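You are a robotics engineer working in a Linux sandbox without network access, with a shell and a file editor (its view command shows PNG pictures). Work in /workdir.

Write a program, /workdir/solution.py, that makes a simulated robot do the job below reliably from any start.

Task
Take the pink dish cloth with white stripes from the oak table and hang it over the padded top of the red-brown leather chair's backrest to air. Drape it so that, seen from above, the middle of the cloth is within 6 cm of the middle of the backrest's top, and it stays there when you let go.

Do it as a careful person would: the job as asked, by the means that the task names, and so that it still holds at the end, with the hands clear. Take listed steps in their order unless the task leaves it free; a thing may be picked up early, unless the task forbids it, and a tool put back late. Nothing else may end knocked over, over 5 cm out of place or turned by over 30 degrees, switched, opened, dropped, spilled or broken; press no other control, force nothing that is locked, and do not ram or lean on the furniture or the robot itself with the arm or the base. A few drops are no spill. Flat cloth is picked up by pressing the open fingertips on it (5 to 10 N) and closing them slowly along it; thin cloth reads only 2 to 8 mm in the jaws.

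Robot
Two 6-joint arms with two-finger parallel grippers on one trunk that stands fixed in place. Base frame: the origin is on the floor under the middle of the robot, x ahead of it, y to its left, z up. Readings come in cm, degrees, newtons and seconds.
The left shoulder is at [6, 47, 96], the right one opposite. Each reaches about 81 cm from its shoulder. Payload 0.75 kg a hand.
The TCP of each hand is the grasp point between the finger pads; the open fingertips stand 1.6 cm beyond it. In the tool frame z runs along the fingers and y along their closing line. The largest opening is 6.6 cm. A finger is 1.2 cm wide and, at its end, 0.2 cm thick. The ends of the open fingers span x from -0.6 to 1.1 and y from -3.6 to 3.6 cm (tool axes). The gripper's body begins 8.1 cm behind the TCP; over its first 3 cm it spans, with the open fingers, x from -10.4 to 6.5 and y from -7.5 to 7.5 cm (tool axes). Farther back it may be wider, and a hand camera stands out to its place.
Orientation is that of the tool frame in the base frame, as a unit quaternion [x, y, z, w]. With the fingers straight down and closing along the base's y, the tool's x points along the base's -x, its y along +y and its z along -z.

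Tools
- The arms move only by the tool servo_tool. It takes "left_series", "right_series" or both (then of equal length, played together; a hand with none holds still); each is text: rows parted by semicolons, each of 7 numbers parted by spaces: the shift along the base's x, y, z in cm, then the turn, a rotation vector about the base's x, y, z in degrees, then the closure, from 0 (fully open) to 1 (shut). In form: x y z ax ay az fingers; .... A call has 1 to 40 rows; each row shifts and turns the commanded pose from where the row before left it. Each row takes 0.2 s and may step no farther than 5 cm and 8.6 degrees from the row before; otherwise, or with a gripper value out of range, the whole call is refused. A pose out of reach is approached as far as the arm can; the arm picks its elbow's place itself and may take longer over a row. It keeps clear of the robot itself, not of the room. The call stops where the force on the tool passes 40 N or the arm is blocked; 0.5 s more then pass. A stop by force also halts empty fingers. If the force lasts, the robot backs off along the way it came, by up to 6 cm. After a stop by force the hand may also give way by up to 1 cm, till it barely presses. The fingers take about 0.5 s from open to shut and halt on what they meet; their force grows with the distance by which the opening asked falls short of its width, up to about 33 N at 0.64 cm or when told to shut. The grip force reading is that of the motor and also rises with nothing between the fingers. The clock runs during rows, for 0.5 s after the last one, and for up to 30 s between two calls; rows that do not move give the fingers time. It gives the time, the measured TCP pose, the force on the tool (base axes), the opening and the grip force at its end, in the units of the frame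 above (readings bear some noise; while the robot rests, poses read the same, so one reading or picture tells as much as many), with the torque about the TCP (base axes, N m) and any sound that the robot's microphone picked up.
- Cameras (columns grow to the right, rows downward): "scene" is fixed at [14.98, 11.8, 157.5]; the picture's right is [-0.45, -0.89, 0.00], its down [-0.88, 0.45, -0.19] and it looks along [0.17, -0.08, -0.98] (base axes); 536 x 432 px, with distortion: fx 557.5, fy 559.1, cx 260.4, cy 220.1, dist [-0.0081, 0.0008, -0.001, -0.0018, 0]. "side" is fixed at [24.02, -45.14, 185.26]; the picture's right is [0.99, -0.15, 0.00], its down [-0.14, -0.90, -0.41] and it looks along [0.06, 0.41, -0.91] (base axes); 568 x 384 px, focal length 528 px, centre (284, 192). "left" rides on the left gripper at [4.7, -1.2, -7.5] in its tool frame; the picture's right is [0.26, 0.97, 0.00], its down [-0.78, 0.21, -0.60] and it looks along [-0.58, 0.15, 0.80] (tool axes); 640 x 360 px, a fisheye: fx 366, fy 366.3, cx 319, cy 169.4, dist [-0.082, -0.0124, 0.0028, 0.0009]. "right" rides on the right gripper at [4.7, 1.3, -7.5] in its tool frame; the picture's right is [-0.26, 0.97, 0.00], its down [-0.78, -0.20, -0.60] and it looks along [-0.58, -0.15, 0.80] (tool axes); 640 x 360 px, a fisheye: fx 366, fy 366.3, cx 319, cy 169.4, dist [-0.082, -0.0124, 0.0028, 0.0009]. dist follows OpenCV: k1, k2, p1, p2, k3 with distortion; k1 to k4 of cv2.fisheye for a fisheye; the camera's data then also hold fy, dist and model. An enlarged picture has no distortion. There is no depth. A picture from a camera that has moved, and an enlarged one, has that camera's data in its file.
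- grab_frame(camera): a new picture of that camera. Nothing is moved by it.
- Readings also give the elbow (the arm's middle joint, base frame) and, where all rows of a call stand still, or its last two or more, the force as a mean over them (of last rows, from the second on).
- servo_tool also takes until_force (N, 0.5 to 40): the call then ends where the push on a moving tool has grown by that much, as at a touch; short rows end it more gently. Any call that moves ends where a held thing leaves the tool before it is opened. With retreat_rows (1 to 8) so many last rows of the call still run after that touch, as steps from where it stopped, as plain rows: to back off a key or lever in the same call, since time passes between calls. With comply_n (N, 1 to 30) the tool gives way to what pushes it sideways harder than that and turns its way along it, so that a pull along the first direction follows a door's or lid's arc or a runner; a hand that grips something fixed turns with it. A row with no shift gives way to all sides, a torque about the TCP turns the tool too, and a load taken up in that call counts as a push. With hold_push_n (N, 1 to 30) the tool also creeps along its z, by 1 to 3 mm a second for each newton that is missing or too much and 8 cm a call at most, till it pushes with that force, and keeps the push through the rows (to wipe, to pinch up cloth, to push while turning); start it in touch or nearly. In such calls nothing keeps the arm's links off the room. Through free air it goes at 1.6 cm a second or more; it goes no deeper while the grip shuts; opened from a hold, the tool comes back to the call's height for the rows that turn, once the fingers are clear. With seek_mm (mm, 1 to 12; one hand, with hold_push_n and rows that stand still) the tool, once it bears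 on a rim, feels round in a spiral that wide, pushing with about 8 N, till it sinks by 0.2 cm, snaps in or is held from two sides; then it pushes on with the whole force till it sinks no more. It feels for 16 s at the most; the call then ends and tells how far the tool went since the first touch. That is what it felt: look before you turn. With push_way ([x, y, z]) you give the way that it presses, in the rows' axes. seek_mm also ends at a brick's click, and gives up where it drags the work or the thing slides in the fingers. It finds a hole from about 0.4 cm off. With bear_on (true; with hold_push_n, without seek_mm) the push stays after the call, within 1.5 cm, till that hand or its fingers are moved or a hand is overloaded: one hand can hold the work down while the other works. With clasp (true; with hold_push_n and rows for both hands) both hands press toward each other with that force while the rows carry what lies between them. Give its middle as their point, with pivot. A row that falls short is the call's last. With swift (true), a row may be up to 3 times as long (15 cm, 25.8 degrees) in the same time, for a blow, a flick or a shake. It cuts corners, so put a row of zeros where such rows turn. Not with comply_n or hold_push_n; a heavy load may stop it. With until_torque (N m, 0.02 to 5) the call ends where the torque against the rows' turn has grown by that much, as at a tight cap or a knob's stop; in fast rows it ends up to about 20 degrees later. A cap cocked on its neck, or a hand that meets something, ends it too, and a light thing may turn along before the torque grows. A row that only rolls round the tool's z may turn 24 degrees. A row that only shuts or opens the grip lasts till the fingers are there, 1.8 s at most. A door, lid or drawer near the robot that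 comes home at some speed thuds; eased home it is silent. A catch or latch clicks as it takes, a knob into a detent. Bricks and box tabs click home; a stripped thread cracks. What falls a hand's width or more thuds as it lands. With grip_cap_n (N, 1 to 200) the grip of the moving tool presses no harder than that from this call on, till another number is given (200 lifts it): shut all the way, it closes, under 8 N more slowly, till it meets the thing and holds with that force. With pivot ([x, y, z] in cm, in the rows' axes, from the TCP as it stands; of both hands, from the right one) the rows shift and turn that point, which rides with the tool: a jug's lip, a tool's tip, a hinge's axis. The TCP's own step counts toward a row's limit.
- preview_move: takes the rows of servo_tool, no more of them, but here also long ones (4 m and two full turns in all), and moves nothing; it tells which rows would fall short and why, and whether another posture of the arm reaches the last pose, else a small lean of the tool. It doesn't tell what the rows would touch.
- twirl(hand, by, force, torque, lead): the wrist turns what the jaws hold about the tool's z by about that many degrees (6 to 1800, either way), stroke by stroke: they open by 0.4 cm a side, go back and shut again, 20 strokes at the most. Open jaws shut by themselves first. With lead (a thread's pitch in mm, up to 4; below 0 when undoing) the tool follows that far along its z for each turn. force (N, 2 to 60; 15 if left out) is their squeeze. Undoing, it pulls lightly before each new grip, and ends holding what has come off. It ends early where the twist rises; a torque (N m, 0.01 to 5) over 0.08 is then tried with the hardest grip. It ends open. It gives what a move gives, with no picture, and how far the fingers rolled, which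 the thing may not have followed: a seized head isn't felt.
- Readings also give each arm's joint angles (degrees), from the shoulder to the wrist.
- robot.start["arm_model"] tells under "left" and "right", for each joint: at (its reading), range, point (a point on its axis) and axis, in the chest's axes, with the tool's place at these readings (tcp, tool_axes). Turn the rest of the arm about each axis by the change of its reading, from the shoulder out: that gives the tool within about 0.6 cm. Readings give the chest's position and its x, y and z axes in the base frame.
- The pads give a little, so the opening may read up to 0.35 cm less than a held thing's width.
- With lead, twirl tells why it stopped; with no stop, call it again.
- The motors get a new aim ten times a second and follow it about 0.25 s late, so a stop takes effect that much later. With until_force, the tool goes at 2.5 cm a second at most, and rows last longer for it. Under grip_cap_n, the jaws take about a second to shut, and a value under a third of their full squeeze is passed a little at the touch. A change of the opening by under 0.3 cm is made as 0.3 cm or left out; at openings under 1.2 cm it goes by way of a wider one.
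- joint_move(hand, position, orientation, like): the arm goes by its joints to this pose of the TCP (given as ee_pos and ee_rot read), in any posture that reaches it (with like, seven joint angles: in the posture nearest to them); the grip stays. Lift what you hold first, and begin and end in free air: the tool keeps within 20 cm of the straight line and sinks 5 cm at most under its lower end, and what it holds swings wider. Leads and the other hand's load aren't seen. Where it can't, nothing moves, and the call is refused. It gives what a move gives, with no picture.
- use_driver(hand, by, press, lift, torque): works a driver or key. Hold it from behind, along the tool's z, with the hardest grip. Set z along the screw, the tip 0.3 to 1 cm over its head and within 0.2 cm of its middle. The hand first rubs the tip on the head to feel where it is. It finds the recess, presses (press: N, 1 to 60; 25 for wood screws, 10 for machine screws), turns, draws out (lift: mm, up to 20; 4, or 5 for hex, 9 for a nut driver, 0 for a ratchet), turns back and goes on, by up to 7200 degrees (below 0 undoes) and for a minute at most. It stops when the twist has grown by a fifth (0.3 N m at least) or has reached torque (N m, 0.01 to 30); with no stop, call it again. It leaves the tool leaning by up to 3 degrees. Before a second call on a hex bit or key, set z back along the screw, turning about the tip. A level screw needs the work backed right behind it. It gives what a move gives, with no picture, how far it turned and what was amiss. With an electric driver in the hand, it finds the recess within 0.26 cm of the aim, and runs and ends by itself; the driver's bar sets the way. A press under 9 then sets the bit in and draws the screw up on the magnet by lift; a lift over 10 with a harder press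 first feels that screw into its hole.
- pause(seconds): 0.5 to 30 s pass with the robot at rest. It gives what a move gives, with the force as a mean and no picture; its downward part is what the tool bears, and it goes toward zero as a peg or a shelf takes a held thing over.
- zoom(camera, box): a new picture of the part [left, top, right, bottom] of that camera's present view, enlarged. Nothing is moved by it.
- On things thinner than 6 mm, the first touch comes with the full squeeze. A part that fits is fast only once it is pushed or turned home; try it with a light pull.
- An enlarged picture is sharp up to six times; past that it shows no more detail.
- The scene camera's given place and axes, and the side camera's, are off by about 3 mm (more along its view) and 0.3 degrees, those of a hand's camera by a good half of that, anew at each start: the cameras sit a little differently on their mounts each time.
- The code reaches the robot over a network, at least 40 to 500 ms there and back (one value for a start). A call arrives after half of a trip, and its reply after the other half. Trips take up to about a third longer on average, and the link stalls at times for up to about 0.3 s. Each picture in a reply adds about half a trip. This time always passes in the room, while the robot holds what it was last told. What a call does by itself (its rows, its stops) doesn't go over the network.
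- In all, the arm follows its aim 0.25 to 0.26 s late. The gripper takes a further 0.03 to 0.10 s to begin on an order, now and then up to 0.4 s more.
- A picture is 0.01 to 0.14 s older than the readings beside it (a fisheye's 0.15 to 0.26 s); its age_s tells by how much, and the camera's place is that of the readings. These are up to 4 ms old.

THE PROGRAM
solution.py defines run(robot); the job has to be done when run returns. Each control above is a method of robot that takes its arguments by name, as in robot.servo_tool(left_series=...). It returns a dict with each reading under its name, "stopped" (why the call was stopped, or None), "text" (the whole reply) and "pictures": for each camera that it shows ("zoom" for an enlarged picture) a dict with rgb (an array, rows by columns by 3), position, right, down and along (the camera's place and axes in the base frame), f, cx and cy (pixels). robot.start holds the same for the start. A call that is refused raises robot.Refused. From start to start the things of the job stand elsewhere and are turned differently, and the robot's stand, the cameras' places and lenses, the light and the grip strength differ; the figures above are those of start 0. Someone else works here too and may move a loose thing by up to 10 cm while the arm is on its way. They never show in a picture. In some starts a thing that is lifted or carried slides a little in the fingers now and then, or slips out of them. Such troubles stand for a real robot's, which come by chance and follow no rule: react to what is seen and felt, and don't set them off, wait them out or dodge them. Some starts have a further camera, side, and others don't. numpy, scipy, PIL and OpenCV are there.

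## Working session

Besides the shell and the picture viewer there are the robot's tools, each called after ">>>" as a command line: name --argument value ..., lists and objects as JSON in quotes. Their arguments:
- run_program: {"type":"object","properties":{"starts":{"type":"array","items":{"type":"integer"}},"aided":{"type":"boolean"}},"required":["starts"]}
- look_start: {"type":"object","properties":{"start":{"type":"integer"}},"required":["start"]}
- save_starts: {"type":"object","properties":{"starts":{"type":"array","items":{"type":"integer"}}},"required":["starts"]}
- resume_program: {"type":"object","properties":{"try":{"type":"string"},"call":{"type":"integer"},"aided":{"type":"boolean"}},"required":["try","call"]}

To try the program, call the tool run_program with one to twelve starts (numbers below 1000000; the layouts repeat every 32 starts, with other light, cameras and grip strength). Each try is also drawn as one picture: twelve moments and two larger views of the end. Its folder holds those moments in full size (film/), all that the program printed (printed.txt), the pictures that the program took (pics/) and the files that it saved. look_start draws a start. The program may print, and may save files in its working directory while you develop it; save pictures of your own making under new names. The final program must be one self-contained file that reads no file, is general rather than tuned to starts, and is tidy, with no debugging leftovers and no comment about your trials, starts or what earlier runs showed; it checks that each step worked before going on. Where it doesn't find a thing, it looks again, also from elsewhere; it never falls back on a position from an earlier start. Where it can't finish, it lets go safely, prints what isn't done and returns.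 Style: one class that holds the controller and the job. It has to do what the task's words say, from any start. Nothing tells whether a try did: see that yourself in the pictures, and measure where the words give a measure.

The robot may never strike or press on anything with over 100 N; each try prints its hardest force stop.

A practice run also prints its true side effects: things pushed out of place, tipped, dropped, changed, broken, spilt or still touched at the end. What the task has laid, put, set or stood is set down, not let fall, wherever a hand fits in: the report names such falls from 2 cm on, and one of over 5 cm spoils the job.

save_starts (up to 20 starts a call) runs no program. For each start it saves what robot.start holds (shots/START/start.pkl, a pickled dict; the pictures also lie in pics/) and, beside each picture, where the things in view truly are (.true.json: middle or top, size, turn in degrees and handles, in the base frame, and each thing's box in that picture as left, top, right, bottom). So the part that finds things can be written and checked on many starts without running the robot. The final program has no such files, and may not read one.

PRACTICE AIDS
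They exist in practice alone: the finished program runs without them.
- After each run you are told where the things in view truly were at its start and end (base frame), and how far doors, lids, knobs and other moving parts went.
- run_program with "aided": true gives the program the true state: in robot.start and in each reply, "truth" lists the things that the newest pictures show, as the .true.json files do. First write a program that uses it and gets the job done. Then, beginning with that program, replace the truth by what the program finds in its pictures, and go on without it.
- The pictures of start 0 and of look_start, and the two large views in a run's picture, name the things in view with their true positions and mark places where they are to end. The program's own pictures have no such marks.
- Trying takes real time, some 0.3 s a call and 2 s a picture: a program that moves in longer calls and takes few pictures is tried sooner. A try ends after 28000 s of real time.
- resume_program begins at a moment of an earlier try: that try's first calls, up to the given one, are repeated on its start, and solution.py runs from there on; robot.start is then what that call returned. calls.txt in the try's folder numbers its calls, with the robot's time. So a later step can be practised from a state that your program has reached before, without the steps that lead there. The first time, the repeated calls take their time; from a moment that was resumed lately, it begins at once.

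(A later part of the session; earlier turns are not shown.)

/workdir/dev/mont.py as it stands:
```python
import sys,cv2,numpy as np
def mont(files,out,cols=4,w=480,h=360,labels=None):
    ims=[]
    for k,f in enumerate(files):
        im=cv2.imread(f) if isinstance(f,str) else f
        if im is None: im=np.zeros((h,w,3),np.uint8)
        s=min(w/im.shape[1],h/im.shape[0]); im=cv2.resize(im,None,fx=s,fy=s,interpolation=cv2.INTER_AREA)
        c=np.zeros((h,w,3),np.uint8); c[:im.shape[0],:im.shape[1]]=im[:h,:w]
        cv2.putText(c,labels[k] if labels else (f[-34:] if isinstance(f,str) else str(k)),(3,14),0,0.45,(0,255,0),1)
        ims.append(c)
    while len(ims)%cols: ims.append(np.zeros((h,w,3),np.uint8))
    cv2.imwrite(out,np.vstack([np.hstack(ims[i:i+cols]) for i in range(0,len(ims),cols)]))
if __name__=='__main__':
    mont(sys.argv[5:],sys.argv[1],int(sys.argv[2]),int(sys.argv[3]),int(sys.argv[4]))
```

>>> run_program --starts '[20,21,22,23,24,25,26,27,28,29,30,31]'

```text
start 20: the program ran to its end; ended at 130 s after 52 calls; force stops 0; side effects: none; picture: runs/046_start20/film.png
truly, at the start (base frame, cm): dish cloth middle [56.9, 31.9, 76.1], its own corners [[72.8, 47.4, 76.1], [42.5, 47.7, 76.1], [41.7, 17.3, 76.1], [71.9, 17.1, 76.1]], 100% lying open; leather chair middle [41.7, 5.0, 38.2], turned 90.0 degrees; paper sheet middle [44.3, -4.1, 76.0], its own corners [[36.0, -19.3, 76.0], [54.0, -18.5, 76.0], [52.7, 11.1, 76.0], [34.7, 10.4, 76.0]], 100% lying open; glue pack middle [56.4, -19.0, 81.7], turned -65.0 degrees; plastic tub middle [57.9, -24.0, 79.8], turned -90.0 degrees; masking tape roll middle [58.7, -25.8, 79.4], turned -90.0 degrees
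truly, at the end (base frame, cm): dish cloth middle [27.8, 7.1, 73.0], its own corners [[21.1, 22.4, 68.8], [32.6, 22.3, 64.7], [33.6, -6.9, 63.7], [21.7, -7.8, 70.1]], 43% lying open; leather chair middle [41.8, 5.0, 38.2], turned 90.0 degrees; masking tape roll middle [58.7, -25.8, 79.4], turned -90.0 degrees; glue pack middle [56.3, -19.0, 81.7], turned -65.0 degrees; plastic tub middle [57.9, -24.0, 79.8], turned -90.0 degrees
truly, parts that move: rear wheels turns from 0 (shut) to 360 (open) degrees: -0 at the start, -0 to -0 on the way, -0 at the end; yellow toy truck tipper bed turns from 0 (shut) to 55 (open) degrees: -0 at the start, -0 to -0 on the way, -0 at the end; front wheels turns from 0 (shut) to 360 (open) degrees: -0 at the start, -0 to -0 on the way, -0 at the end
The cloth hangs over the middle of the backrest.

start 21: the program ran to its end; ended at 147 s after 64 calls; force stops 0; side effects: none; picture: runs/046_start21/film.png
truly, at the start (base frame, cm): dish cloth middle [56.9, 26.9, 76.1], its own corners [[72.8, 42.4, 76.1], [42.5, 42.7, 76.1], [41.7, 12.3, 76.1], [71.9, 12.0, 76.1]], 100% lying open; leather chair middle [41.7, 0.0, 38.2], turned 90.0 degrees; glue pack middle [56.4, -24.0, 81.7], turned -65.0 degrees; paper sheet middle [44.3, -9.1, 76.0], its own corners [[36.0, -24.3, 76.0], [54.0, -23.5, 76.0], [52.7, 6.1, 76.0], [34.7, 5.3, 76.0]], 100% lying open; plastic tub middle [57.9, -29.0, 79.8], turned -90.0 degrees; masking tape roll middle [58.7, -30.8, 79.4], turned -90.0 degrees; small speaker middle [72.0, -35.8, 81.5], turned -90.0 degrees; silver tinsel bag middle [79.4, -26.4, 81.7]; cleaner bottle middle [81.1, -15.1, 84.0], turned -80.0 degrees
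truly, at the end (base frame, cm): dish cloth middle [27.5, 0.7, 73.1], its own corners [[21.0, 16.1, 68.1], [32.7, 16.2, 65.6], [33.7, -13.8, 65.1], [21.3, -14.2, 69.0]], 43% lying open; leather chair middle [41.8, 0.0, 38.2], turned 90.0 degrees; glue pack middle [56.4, -24.0, 81.7], turned -65.0 degrees; masking tape roll middle [58.7, -30.8, 79.4], turned -90.0 degrees; plastic tub middle [57.9, -29.0, 79.8], turned -90.0 degrees; paper sheet middle [44.6, -9.0, 76.0], its own corners [[36.0, -24.1, 76.0], [54.0, -23.5, 76.0], [53.1, 6.1, 76.5], [35.1, 5.6, 76.0]], 100% lying open
The cloth hangs over the middle of the backrest.

start 22: the program ran to its end; ended at 132 s after 62 calls; force stops 0; side effects: none; picture: runs/046_start22/film.png
truly, at the start (base frame, cm): dish cloth middle [56.9, 26.9, 76.1], its own corners [[72.8, 42.4, 76.1], [42.5, 42.7, 76.1], [41.7, 12.3, 76.1], [71.9, 12.0, 76.1]], 100% lying open; leather chair middle [41.7, 0.0, 38.2], turned 90.0 degrees; paper sheet middle [44.3, -9.1, 76.0], its own corners [[36.0, -24.3, 76.0], [54.0, -23.5, 76.0], [52.7, 6.1, 76.0], [34.7, 5.3, 76.0]], 100% lying open; glue pack middle [56.4, -24.0, 81.7], turned -65.0 degrees; plastic tub middle [57.9, -29.0, 79.8], turned -90.0 degrees; masking tape roll middle [58.7, -30.8, 79.4], turned -90.0 degrees
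truly, at the end (base frame, cm): dish cloth middle [27.9, 0.1, 72.9], its own corners [[21.0, 15.9, 69.7], [32.4, 15.4, 64.1], [33.3, -14.5, 63.7], [21.1, -14.5, 70.0]], 42% lying open; leather chair middle [41.7, 0.0, 38.2], turned 90.0 degrees; glue pack middle [56.4, -24.0, 81.7], turned -65.0 degrees; masking tape roll middle [58.7, -30.8, 79.4], turned -90.0 degrees; plastic tub middle [57.9, -29.0, 79.8], turned -90.0 degrees; paper sheet middle [44.6, -8.9, 76.0], its own corners [[36.0, -24.0, 76.0], [54.0, -23.5, 76.0], [53.1, 6.1, 76.5], [35.2, 5.7, 76.0]], 100% lying open
truly, parts that move: rear wheels turns from 0 (shut) to 360 (open) degrees: -0 at the start, -0 to -0 on the way, -0 at the end; yellow toy truck tipper bed turns from 0 (shut) to 55 (open) degrees: -0 at the start, -0 to -0 on the way, -0 at the end
The cloth hangs over the middle of the backrest.

start 23: the program ran to its end; ended at 150 s after 71 calls; force stops 0; side effects: none; picture: runs/046_start23/film.png
truly, at the start (base frame, cm): dish cloth middle [56.9, 26.9, 76.1], its own corners [[72.8, 42.4, 76.1], [42.5, 42.7, 76.1], [41.7, 12.3, 76.1], [71.9, 12.0, 76.1]], 100% lying open; leather chair middle [41.7, 0.0, 38.2], turned 90.0 degrees; paper sheet middle [44.3, -9.1, 76.0], its own corners [[36.0, -24.3, 76.0], [54.0, -23.5, 76.0], [52.7, 6.1, 76.0], [34.7, 5.3, 76.0]], 100% lying open; glue pack middle [56.4, -24.0, 81.7], turned -65.0 degrees; plastic tub middle [57.9, -29.0, 79.8], turned -90.0 degrees; masking tape roll middle [58.7, -30.8, 79.4], turned -90.0 degrees
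truly, at the end (base frame, cm): dish cloth middle [26.6, 2.3, 73.3], its own corners [[21.5, 18.3, 66.1], [33.0, 17.4, 67.7], [33.6, -12.5, 68.0], [21.4, -12.0, 66.0]], 42% lying open; leather chair middle [41.8, 0.0, 38.2], turned 90.0 degrees; glue pack middle [56.4, -24.0, 81.7], turned -65.0 degrees; masking tape roll middle [58.7, -30.8, 79.4], turned -90.0 degrees; plastic tub middle [57.9, -29.0, 79.8], turned -90.0 degrees; paper sheet middle [44.5, -9.0, 76.0], its own corners [[36.0, -24.1, 76.0], [54.0, -23.5, 76.0], [53.1, 6.1, 76.5], [35.1, 5.6, 76.0]], 100% lying open
truly, parts that move: rear wheels turns from 0 (shut) to 360 (open) degrees: -0 at the start, -0 to -0 on the way, -0 at the end; yellow toy truck tipper bed turns from 0 (shut) to 55 (open) degrees: -0 at the start, -0 to -0 on the way, -0 at the end; front wheels turns from 0 (shut) to 360 (open) degrees: -0 at the start, -0 to -0 on the way, -0 at the end
The cloth hangs over the middle of the backrest.

start 24: the program ran to its end; ended at 162 s after 70 calls; force stops 0; side effects: none; picture: runs/046_start24/film.png
truly, at the start (base frame, cm): dish cloth middle [61.9, 21.9, 76.1], its own corners [[77.8, 37.4, 76.1], [47.5, 37.7, 76.1], [46.7, 7.3, 76.1], [76.9, 7.0, 76.1]], 100% lying open; leather chair middle [46.7, -5.0, 38.2], turned 90.0 degrees; paper sheet middle [49.3, -14.1, 76.0], its own corners [[41.0, -29.3, 76.0], [59.0, -28.5, 76.0], [57.7, 1.1, 76.0], [39.7, 0.3, 76.0]], 100% lying open; glue pack middle [61.4, -29.0, 81.7], turned -65.0 degrees; plastic tub middle [62.9, -34.0, 79.8], turned -90.0 degrees; masking tape roll middle [63.7, -35.8, 79.4], turned -90.0 degrees
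truly, at the end (base frame, cm): dish cloth middle [32.5, -4.9, 73.1], its own corners [[26.0, 12.0, 69.8], [38.2, 9.4, 64.2], [39.1, -20.5, 66.3], [26.2, -18.3, 67.7]], 42% lying open; leather chair middle [46.8, -5.0, 38.2], turned 90.0 degrees; glue pack middle [61.4, -29.0, 81.7], turned -65.0 degrees; masking tape roll middle [63.7, -35.8, 79.4], turned -90.0 degrees; plastic tub middle [62.9, -34.0, 79.8], turned -90.0 degrees; paper sheet middle [49.6, -13.9, 76.0], its own corners [[41.0, -29.0, 76.0], [59.0, -28.5, 76.0], [58.2, 1.1, 76.5], [40.2, 0.7, 76.0]], 100% lying open
truly, parts that move: rear wheels turns from 0 (shut) to 360 (open) degrees: -0 at the start, -0 to -0 on the way, -0 at the end; yellow toy truck tipper bed turns from 0 (shut) to 55 (open) degrees: -0 at the start, -0 to -0 on the way, -0 at the end; front wheels turns from 0 (shut) to 360 (open) degrees: -0 at the start, -0 to -0 on the way, -0 at the end
The cloth hangs over the middle of the backrest.

start 25: the program ran to its end; ended at 130 s after 54 calls; force stops 0; side effects: none; picture: runs/046_start25/film.png
truly, at the start (base frame, cm): dish cloth middle [56.9, 26.9, 76.1], its own corners [[72.8, 42.4, 76.1], [42.5, 42.7, 76.1], [41.7, 12.3, 76.1], [71.9, 12.0, 76.1]], 100% lying open; leather chair middle [41.7, 0.0, 38.2], turned 90.0 degrees; paper sheet middle [44.3, -9.1, 76.0], its own corners [[36.0, -24.3, 76.0], [54.0, -23.5, 76.0], [52.7, 6.1, 76.0], [34.7, 5.3, 76.0]], 100% lying open; glue pack middle [56.4, -24.0, 81.7], turned -65.0 degrees; plastic tub middle [57.9, -29.0, 79.8], turned -90.0 degrees; masking tape roll middle [58.7, -30.8, 79.4], turned -90.0 degrees
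truly, at the end (base frame, cm): dish cloth middle [27.6, 2.4, 73.1], its own corners [[21.4, 18.4, 68.9], [32.8, 17.6, 64.6], [33.8, -12.3, 65.1], [21.5, -12.0, 69.0]], 42% lying open; leather chair middle [41.8, 0.0, 38.2], turned 90.0 degrees; glue pack middle [56.4, -24.0, 81.7], turned -65.0 degrees; masking tape roll middle [58.7, -30.8, 79.4], turned -90.0 degrees; plastic tub middle [57.9, -29.0, 79.8], turned -90.0 degrees; paper sheet middle [44.5, -9.0, 76.0], its own corners [[36.0, -24.1, 76.0], [54.0, -23.5, 76.0], [53.0, 6.1, 76.5], [35.0, 5.5, 76.0]], 100% lying open
truly, parts that move: rear wheels turns from 0 (shut) to 360 (open) degrees: -0 at the start, -0 to -0 on the way, -0 at the end; yellow toy truck tipper bed turns from 0 (shut) to 55 (open) degrees: -0 at the start, -0 to -0 on the way, -0 at the end; front wheels turns from 0 (shut) to 360 (open) degrees: -0 at the start, -0 to -0 on the way, -0 at the end
The cloth hangs over the middle of the backrest.

start 26: the program ran to its end; ended at 117 s after 56 calls; force stops 0; side effects: none; picture: runs/046_start26/film.png
truly, at the start (base frame, cm): dish cloth middle [56.9, 26.9, 76.1], its own corners [[72.8, 42.4, 76.1], [42.5, 42.7, 76.1], [41.7, 12.3, 76.1], [71.9, 12.0, 76.1]], 100% lying open; leather chair middle [41.7, 0.0, 38.2], turned 90.0 degrees; paper sheet middle [44.3, -9.1, 76.0], its own corners [[36.0, -24.3, 76.0], [54.0, -23.5, 76.0], [52.7, 6.1, 76.0], [34.7, 5.3, 76.0]], 100% lying open; glue pack middle [56.4, -24.0, 81.7], turned -65.0 degrees; plastic tub middle [57.9, -29.0, 79.8], turned -90.0 degrees; toy truck middle [60.9, 4.0, 80.4], turned -82.0 degrees; front wheels middle [61.5, -0.5, 77.7], turned to -0.0 degrees (shut 0.0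, open 360.0); masking tape roll middle [58.7, -30.8, 79.4], turned -90.0 degrees; yellow toy truck tipper bed middle [60.6, 5.9, 80.6], turned to -0.0 degrees (shut 0.0, open 55.0); rear wheels middle [60.3, 7.9, 77.7], turned to -0.0 degrees (shut 0.0, open 360.0); small speaker middle [72.0, -35.8, 81.5], turned -90.0 degrees; cleaner bottle middle [81.1, -15.1, 84.0], turned -80.0 degrees; silver tinsel bag middle [79.4, -26.4, 81.7]
truly, at the end (base frame, cm): dish cloth middle [27.1, 0.2, 73.2], its own corners [[21.4, 16.6, 68.1], [32.9, 14.7, 65.5], [33.2, -15.2, 66.8], [20.9, -13.6, 67.2]], 41% lying open; leather chair middle [41.8, 0.0, 38.2], turned 90.0 degrees; glue pack middle [56.4, -24.0, 81.7], turned -65.0 degrees; masking tape roll middle [58.7, -30.8, 79.4], turned -90.0 degrees; plastic tub middle [57.9, -29.0, 79.8], turned -90.0 degrees; paper sheet middle [44.6, -9.0, 76.0], its own corners [[36.0, -24.1, 76.0], [54.0, -23.6, 76.0], [53.1, 6.1, 76.5], [35.1, 5.6, 76.0]], 100% lying open
truly, parts that move: front wheels turns from 0 (shut) to 360 (open) degrees: -0 at the start, -0 to 1 on the way, 1 at the end; yellow toy truck tipper bed turns from 0 (shut) to 55 (open) degrees: -0 at the start, -0 to -0 on the way, -0 at the end; rear wheels turns from 0 (shut) to 360 (open) degrees: -0 at the start, -0 to 1 on the way, 1 at the end
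The cloth hangs over the middle of the backrest.

start 27: the program ran to its end; ended at 135 s after 62 calls; force stops 0; side effects: none; picture: runs/046_start27/film.png
truly, at the start (base frame, cm): dish cloth middle [56.9, 31.9, 76.1], its own corners [[72.8, 47.4, 76.1], [42.5, 47.7, 76.1], [41.7, 17.3, 76.1], [71.9, 17.1, 76.1]], 100% lying open; leather chair middle [41.7, 5.0, 38.2], turned 90.0 degrees; paper sheet middle [44.3, -4.1, 76.0], its own corners [[36.0, -19.3, 76.0], [54.0, -18.5, 76.0], [52.7, 11.1, 76.0], [34.7, 10.4, 76.0]], 100% lying open; glue pack middle [56.4, -19.0, 81.7], turned -65.0 degrees; plastic tub middle [57.9, -24.0, 79.8], turned -90.0 degrees; masking tape roll middle [58.7, -25.8, 79.4], turned -90.0 degrees
truly, at the end (base frame, cm): dish cloth middle [27.7, 3.8, 73.1], its own corners [[21.1, 18.9, 68.5], [32.8, 19.6, 65.6], [33.5, -10.1, 63.8], [21.5, -11.3, 70.0]], 43% lying open; leather chair middle [41.8, 5.0, 38.2], turned 90.0 degrees; masking tape roll middle [58.7, -25.8, 79.4], turned -90.0 degrees; glue pack middle [56.4, -19.0, 81.7], turned -65.0 degrees; plastic tub middle [57.9, -24.0, 79.8], turned -90.0 degrees
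truly, parts that move: rear wheels turns from 0 (shut) to 360 (open) degrees: -0 at the start, -0 to -0 on the way, -0 at the end; yellow toy truck tipper bed turns from 0 (shut) to 55 (open) degrees: -0 at the start, -0 to -0 on the way, -0 at the end; front wheels turns from 0 (shut) to 360 (open) degrees: -0 at the start, -0 to -0 on the way, -0 at the end
The cloth hangs over the middle of the backrest.

start 28: the program ran to its end; ended at 170 s after 67 calls; force stops 0; side effects: none; picture: runs/046_start28/film.png
truly, at the start (base frame, cm): dish cloth middle [56.9, 31.9, 76.1], its own corners [[72.8, 47.4, 76.1], [42.5, 47.7, 76.1], [41.7, 17.3, 76.1], [71.9, 17.0, 76.1]], 100% lying open; leather chair middle [41.8, 5.0, 38.2], turned 90.0 degrees; paper sheet middle [44.3, -4.1, 76.0], its own corners [[36.0, -19.3, 76.0], [54.0, -18.5, 76.0], [52.7, 11.1, 76.0], [34.7, 10.3, 76.0]], 100% lying open; glue pack middle [56.4, -19.0, 81.7], turned -65.0 degrees; plastic tub middle [57.9, -24.0, 79.8], turned -90.0 degrees; masking tape roll middle [58.7, -25.8, 79.4], turned -90.0 degrees
truly, at the end (base frame, cm): dish cloth middle [27.3, 6.7, 73.2], its own corners [[21.0, 24.4, 70.2], [33.3, 19.9, 64.0], [33.4, -9.7, 67.9], [21.6, -5.7, 66.4]], 43% lying open; leather chair middle [41.8, 5.0, 38.2], turned 90.0 degrees; masking tape roll middle [58.7, -25.8, 79.4], turned -90.0 degrees; glue pack middle [56.4, -19.0, 81.7], turned -65.0 degrees; plastic tub middle [57.9, -24.0, 79.8], turned -90.0 degrees
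truly, parts that move: rear wheels turns from 0 (shut) to 360 (open) degrees: -0 at the start, -0 to -0 on the way, -0 at the end; yellow toy truck tipper bed turns from 0 (shut) to 55 (open) degrees: -0 at the start, -0 to -0 on the way, -0 at the end; front wheels turns from 0 (shut) to 360 (open) degrees: -0 at the start, -0 to -0 on the way, -0 at the end
The cloth hangs over the middle of the backrest.

start 29: the program ran to its end; ended at 141 s after 60 calls; force stops 0; side effects: none; picture: runs/046_start29/film.png
truly, at the start (base frame, cm): dish cloth middle [56.9, 26.9, 76.1], its own corners [[72.8, 42.4, 76.1], [42.5, 42.7, 76.1], [41.7, 12.3, 76.1], [71.9, 12.1, 76.1]], 100% lying open; leather chair middle [41.7, 0.0, 38.2], turned 90.0 degrees; paper sheet middle [44.3, -9.1, 76.0], its own corners [[36.0, -24.3, 76.0], [54.0, -23.5, 76.0], [52.7, 6.1, 76.0], [34.7, 5.4, 76.0]], 100% lying open; glue pack middle [56.4, -24.0, 81.7], turned -65.0 degrees; plastic tub middle [57.9, -29.0, 79.8], turned -90.0 degrees; masking tape roll middle [58.7, -30.8, 79.4], turned -90.0 degrees
truly, at the end (base frame, cm): dish cloth middle [26.5, -0.6, 73.2], its own corners [[21.5, 15.8, 66.2], [32.1, 14.1, 67.6], [34.3, -15.7, 69.1], [20.9, -14.4, 65.4]], 41% lying open; leather chair middle [41.8, 0.0, 38.2], turned 90.0 degrees; glue pack middle [56.4, -24.0, 81.7], turned -65.0 degrees; masking tape roll middle [58.7, -30.8, 79.4], turned -90.0 degrees; plastic tub middle [57.9, -29.0, 79.8], turned -90.0 degrees; paper sheet middle [44.2, -9.2, 76.0], its own corners [[36.0, -24.5, 76.0], [54.0, -23.5, 76.0], [52.3, 6.1, 76.5], [34.4, 5.2, 76.0]], 100% lying open
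truly, parts that move: rear wheels turns from 0 (shut) to 360 (open) degrees: -0 at the start, -0 to -0 on the way, -0 at the end; yellow toy truck tipper bed turns from 0 (shut) to 55 (open) degrees: -0 at the start, -0 to -0 on the way, -0 at the end
The cloth hangs over the middle of the backrest.

start 30: the program ran to its end; ended at 160 s after 74 calls; force stops 0; side effects: none; picture: runs/046_start30/film.png
truly, at the start (base frame, cm): dish cloth middle [56.9, 26.9, 76.1], its own corners [[72.8, 42.4, 76.1], [42.5, 42.7, 76.1], [41.7, 12.3, 76.1], [71.9, 12.0, 76.1]], 100% lying open; leather chair middle [41.7, 0.0, 38.2], turned 90.0 degrees; paper sheet middle [44.3, -9.1, 76.0], its own corners [[36.0, -24.3, 76.0], [54.0, -23.5, 76.0], [52.7, 6.1, 76.0], [34.7, 5.3, 76.0]], 100% lying open; glue pack middle [56.4, -24.0, 81.7], turned -65.0 degrees; plastic tub middle [57.9, -29.0, 79.8], turned -90.0 degrees; masking tape roll middle [58.7, -30.8, 79.4], turned -90.0 degrees; small speaker middle [72.0, -35.8, 81.5], turned -90.0 degrees
truly, at the end (base frame, cm): dish cloth middle [27.3, -0.5, 73.2], its own corners [[21.2, 14.3, 67.0], [32.3, 15.5, 66.9], [33.2, -14.3, 65.1], [21.6, -15.9, 69.1]], 43% lying open; leather chair middle [41.8, 0.0, 38.2], turned 90.0 degrees; glue pack middle [56.4, -24.0, 81.7], turned -65.0 degrees; masking tape roll middle [58.7, -30.8, 79.4], turned -90.0 degrees; plastic tub middle [57.9, -29.0, 79.8], turned -90.0 degrees; paper sheet middle [44.6, -9.0, 76.0], its own corners [[36.0, -24.1, 76.0], [54.0, -23.6, 76.0], [53.1, 6.1, 76.4], [35.2, 5.6, 76.0]], 100% lying open
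truly, parts that move: rear wheels turns from 0 (shut) to 360 (open) degrees: -0 at the start, -0 to -0 on the way, -0 at the end; yellow toy truck tipper bed turns from 0 (shut) to 55 (open) degrees: -0 at the start, -0 to -0 on the way, -0 at the end; front wheels turns from 0 (shut) to 360 (open) degrees: -0 at the start, -0 to -0 on the way, -0 at the end
The cloth hangs over the middle of the backrest.

start 31: the program ran to its end; ended at 120 s after 49 calls; force stops 0; side effects: none; picture: runs/046_start31/film.png
truly, at the start (base frame, cm): dish cloth middle [56.9, 21.9, 76.1], its own corners [[72.8, 37.4, 76.1], [42.5, 37.7, 76.1], [41.7, 7.3, 76.1], [71.9, 7.1, 76.1]], 100% lying open; leather chair middle [41.7, -5.0, 38.2], turned 90.0 degrees; glue pack middle [56.4, -29.0, 81.7], turned -65.0 degrees; paper sheet middle [44.3, -14.1, 76.0], its own corners [[36.0, -29.3, 76.0], [54.0, -28.5, 76.0], [52.7, 1.1, 76.0], [34.7, 0.4, 76.0]], 100% lying open; yellow toy truck tipper bed middle [61.8, 0.9, 80.6], turned to -0.0 degrees (shut 0.0, open 55.0); rear wheels middle [61.5, 3.0, 77.7], turned to -0.0 degrees (shut 0.0, open 360.0); plastic tub middle [57.9, -34.0, 79.8], turned -90.0 degrees; masking tape roll middle [58.7, -35.8, 79.4], turned -90.0 degrees; toy truck middle [62.1, -1.0, 80.4], turned -82.0 degrees; front wheels middle [62.7, -5.5, 77.7], turned to -0.0 degrees (shut 0.0, open 360.0); small speaker middle [72.0, -40.8, 81.5], turned -90.0 degrees
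truly, at the end (base frame, cm): dish cloth middle [27.7, -5.8, 73.1], its own corners [[21.3, 9.6, 68.8], [32.8, 9.8, 65.1], [33.4, -20.2, 64.2], [21.4, -20.8, 69.8]], 42% lying open; leather chair middle [41.8, -5.0, 38.2], turned 90.0 degrees; glue pack middle [56.4, -29.0, 81.7], turned -65.0 degrees; masking tape roll middle [58.7, -35.8, 79.4], turned -90.0 degrees; plastic tub middle [57.9, -34.0, 79.8], turned -90.0 degrees; paper sheet middle [44.6, -14.0, 76.0], its own corners [[36.0, -29.1, 76.0], [54.0, -28.5, 76.0], [53.1, 1.1, 76.5], [35.2, 0.6, 76.0]], 100% lying open
truly, parts that move: yellow toy truck tipper bed turns from 0 (shut) to 55 (open) degrees: -0 at the start, -0 to -0 on the way, -0 at the end; rear wheels turns from 0 (shut) to 360 (open) degrees: -0 at the start, -0 to -0 on the way, -0 at the end; front wheels turns from 0 (shut) to 360 (open) degrees: -0 at the start, -0 to -0 on the way, -0 at the end
The cloth hangs over the middle of the backrest.
```

```bash
cd /workdir && python3 dev/mont.py dev/m.png 4 400 290 $(for d in runs/046_*; do ls $d/film/*.png | tail -1; done); cmp solution.py dev/main.py && echo same; python3 - <<'E'
import numpy as np
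r={20:((27.8,7.1),(41.7,5)),21:((27.5,.7),(41.7,0)),22:((27.9,.1),(41.7,0)),23:((26.6,2.3),(41.7,0)),24:((32.5,-4.9),(46.7,-5)),25:((27.6,2.4),(41.7,0)),26:((27.1,.2),(41.7,0)),27:((27.7,3.8),(41.7,5)),28:((27.3,6.7),(41.7,5)),29:((26.5,-.6),(41.7,0)),30:((27.3,-.5),(41.7,0)),31:((27.7,-5.8),(41.7,-5))}
print({k:round(float(np.linalg.norm(np.subtract(c,np.add(ch,(-15.7,1))))),1) for k,(c,ch) in r.items()})
E
grep -il "thud" runs/046_*/*.txt
```

```text
same
{20: 2.1, 21: 1.5, 22: 2.1, 23: 1.4, 24: 1.7, 25: 2.1, 26: 1.4, 27: 2.8, 28: 1.5, 29: 1.7, 30: 2.0, 31: 2.5}
```

View /workdir/dev/m.png

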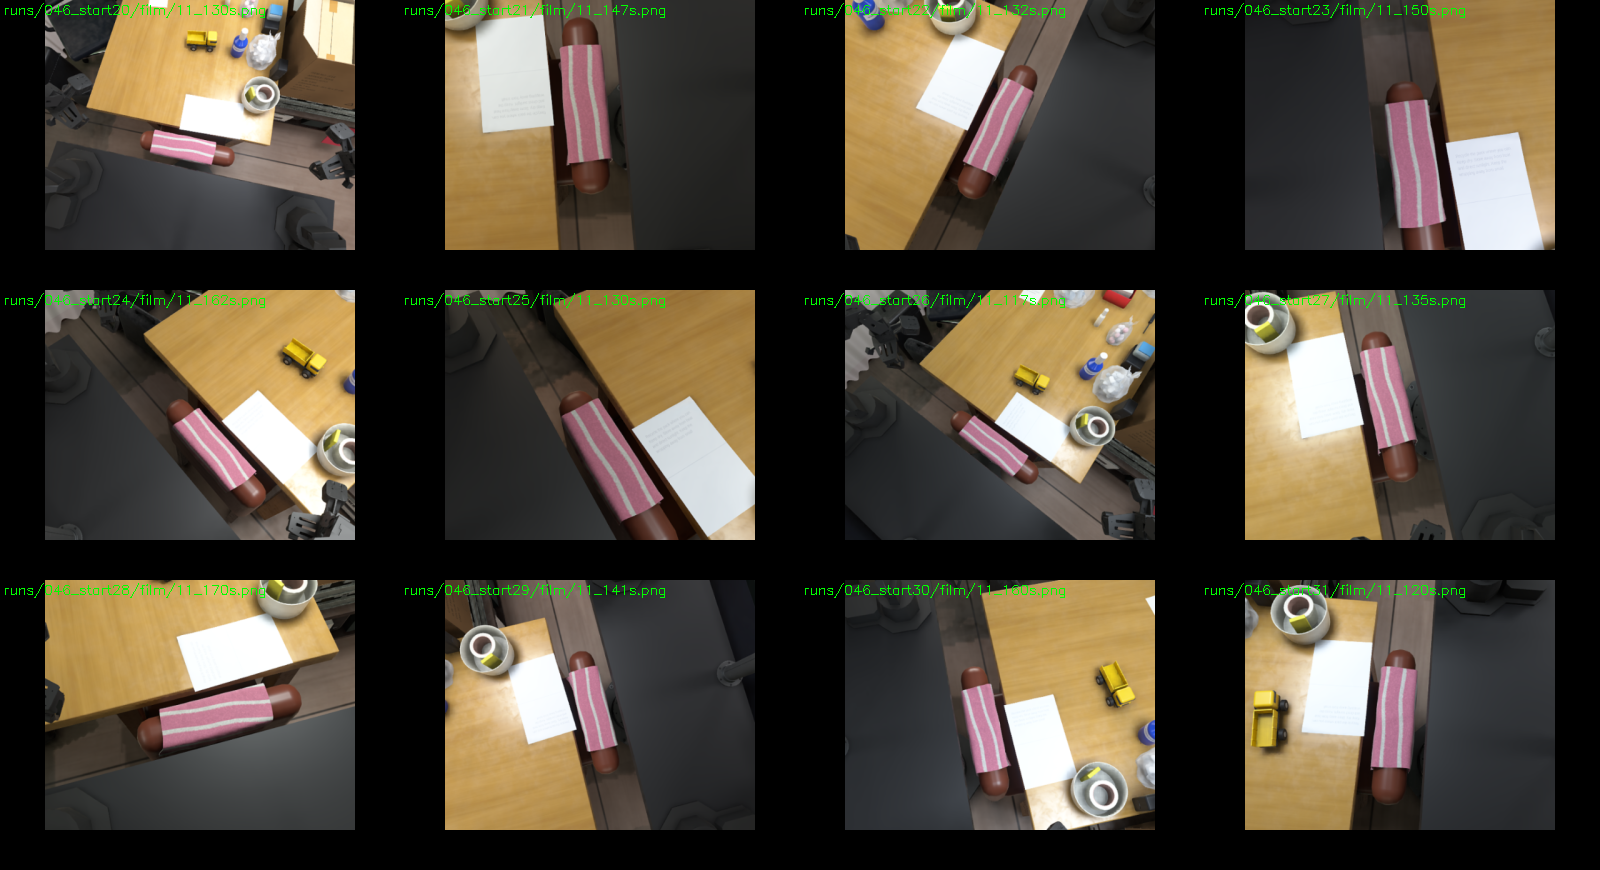

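View /workdir/runs/046_start27/film.png

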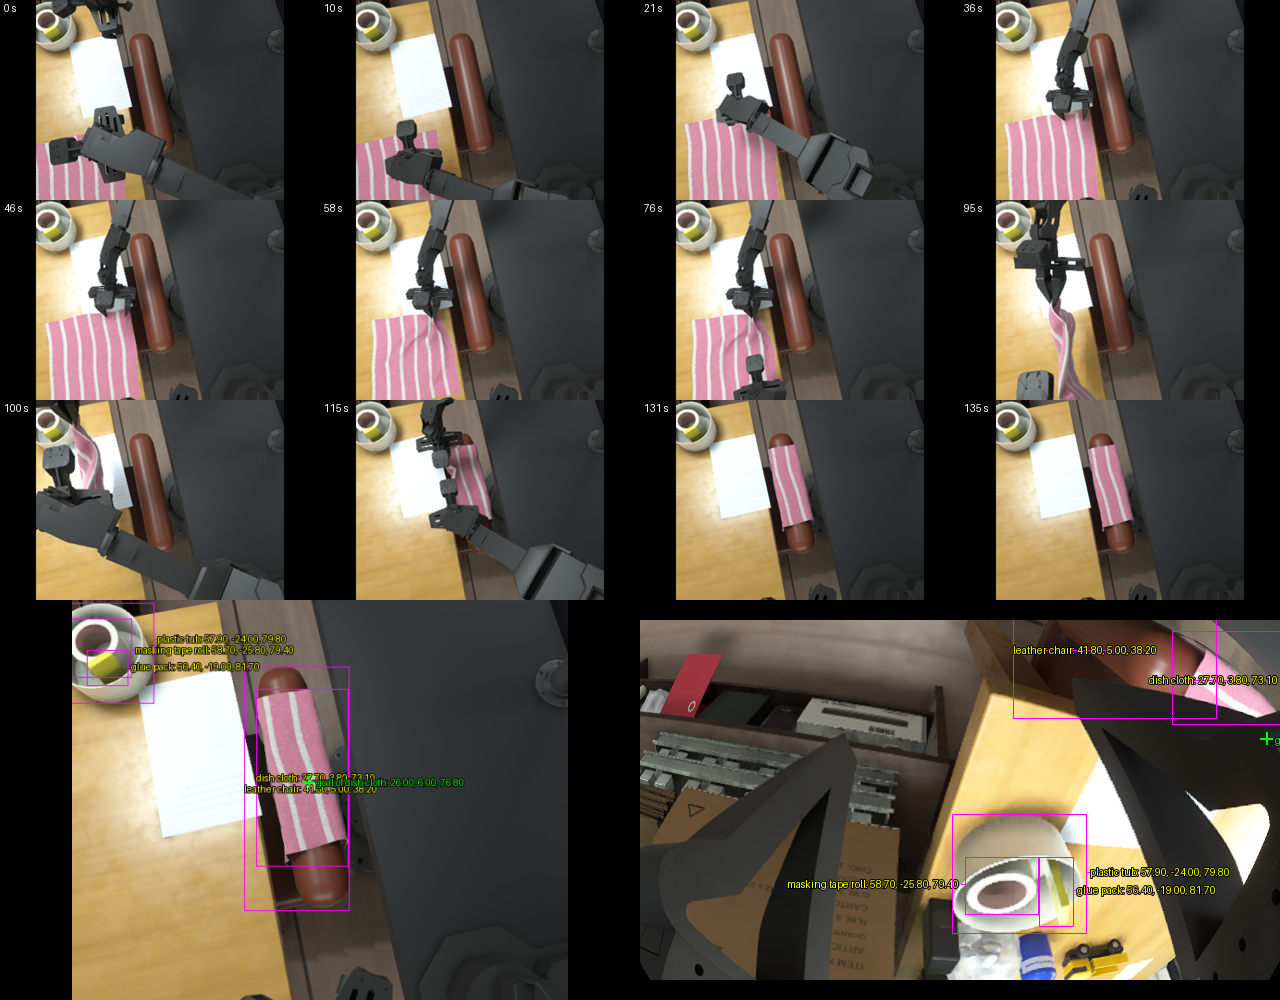

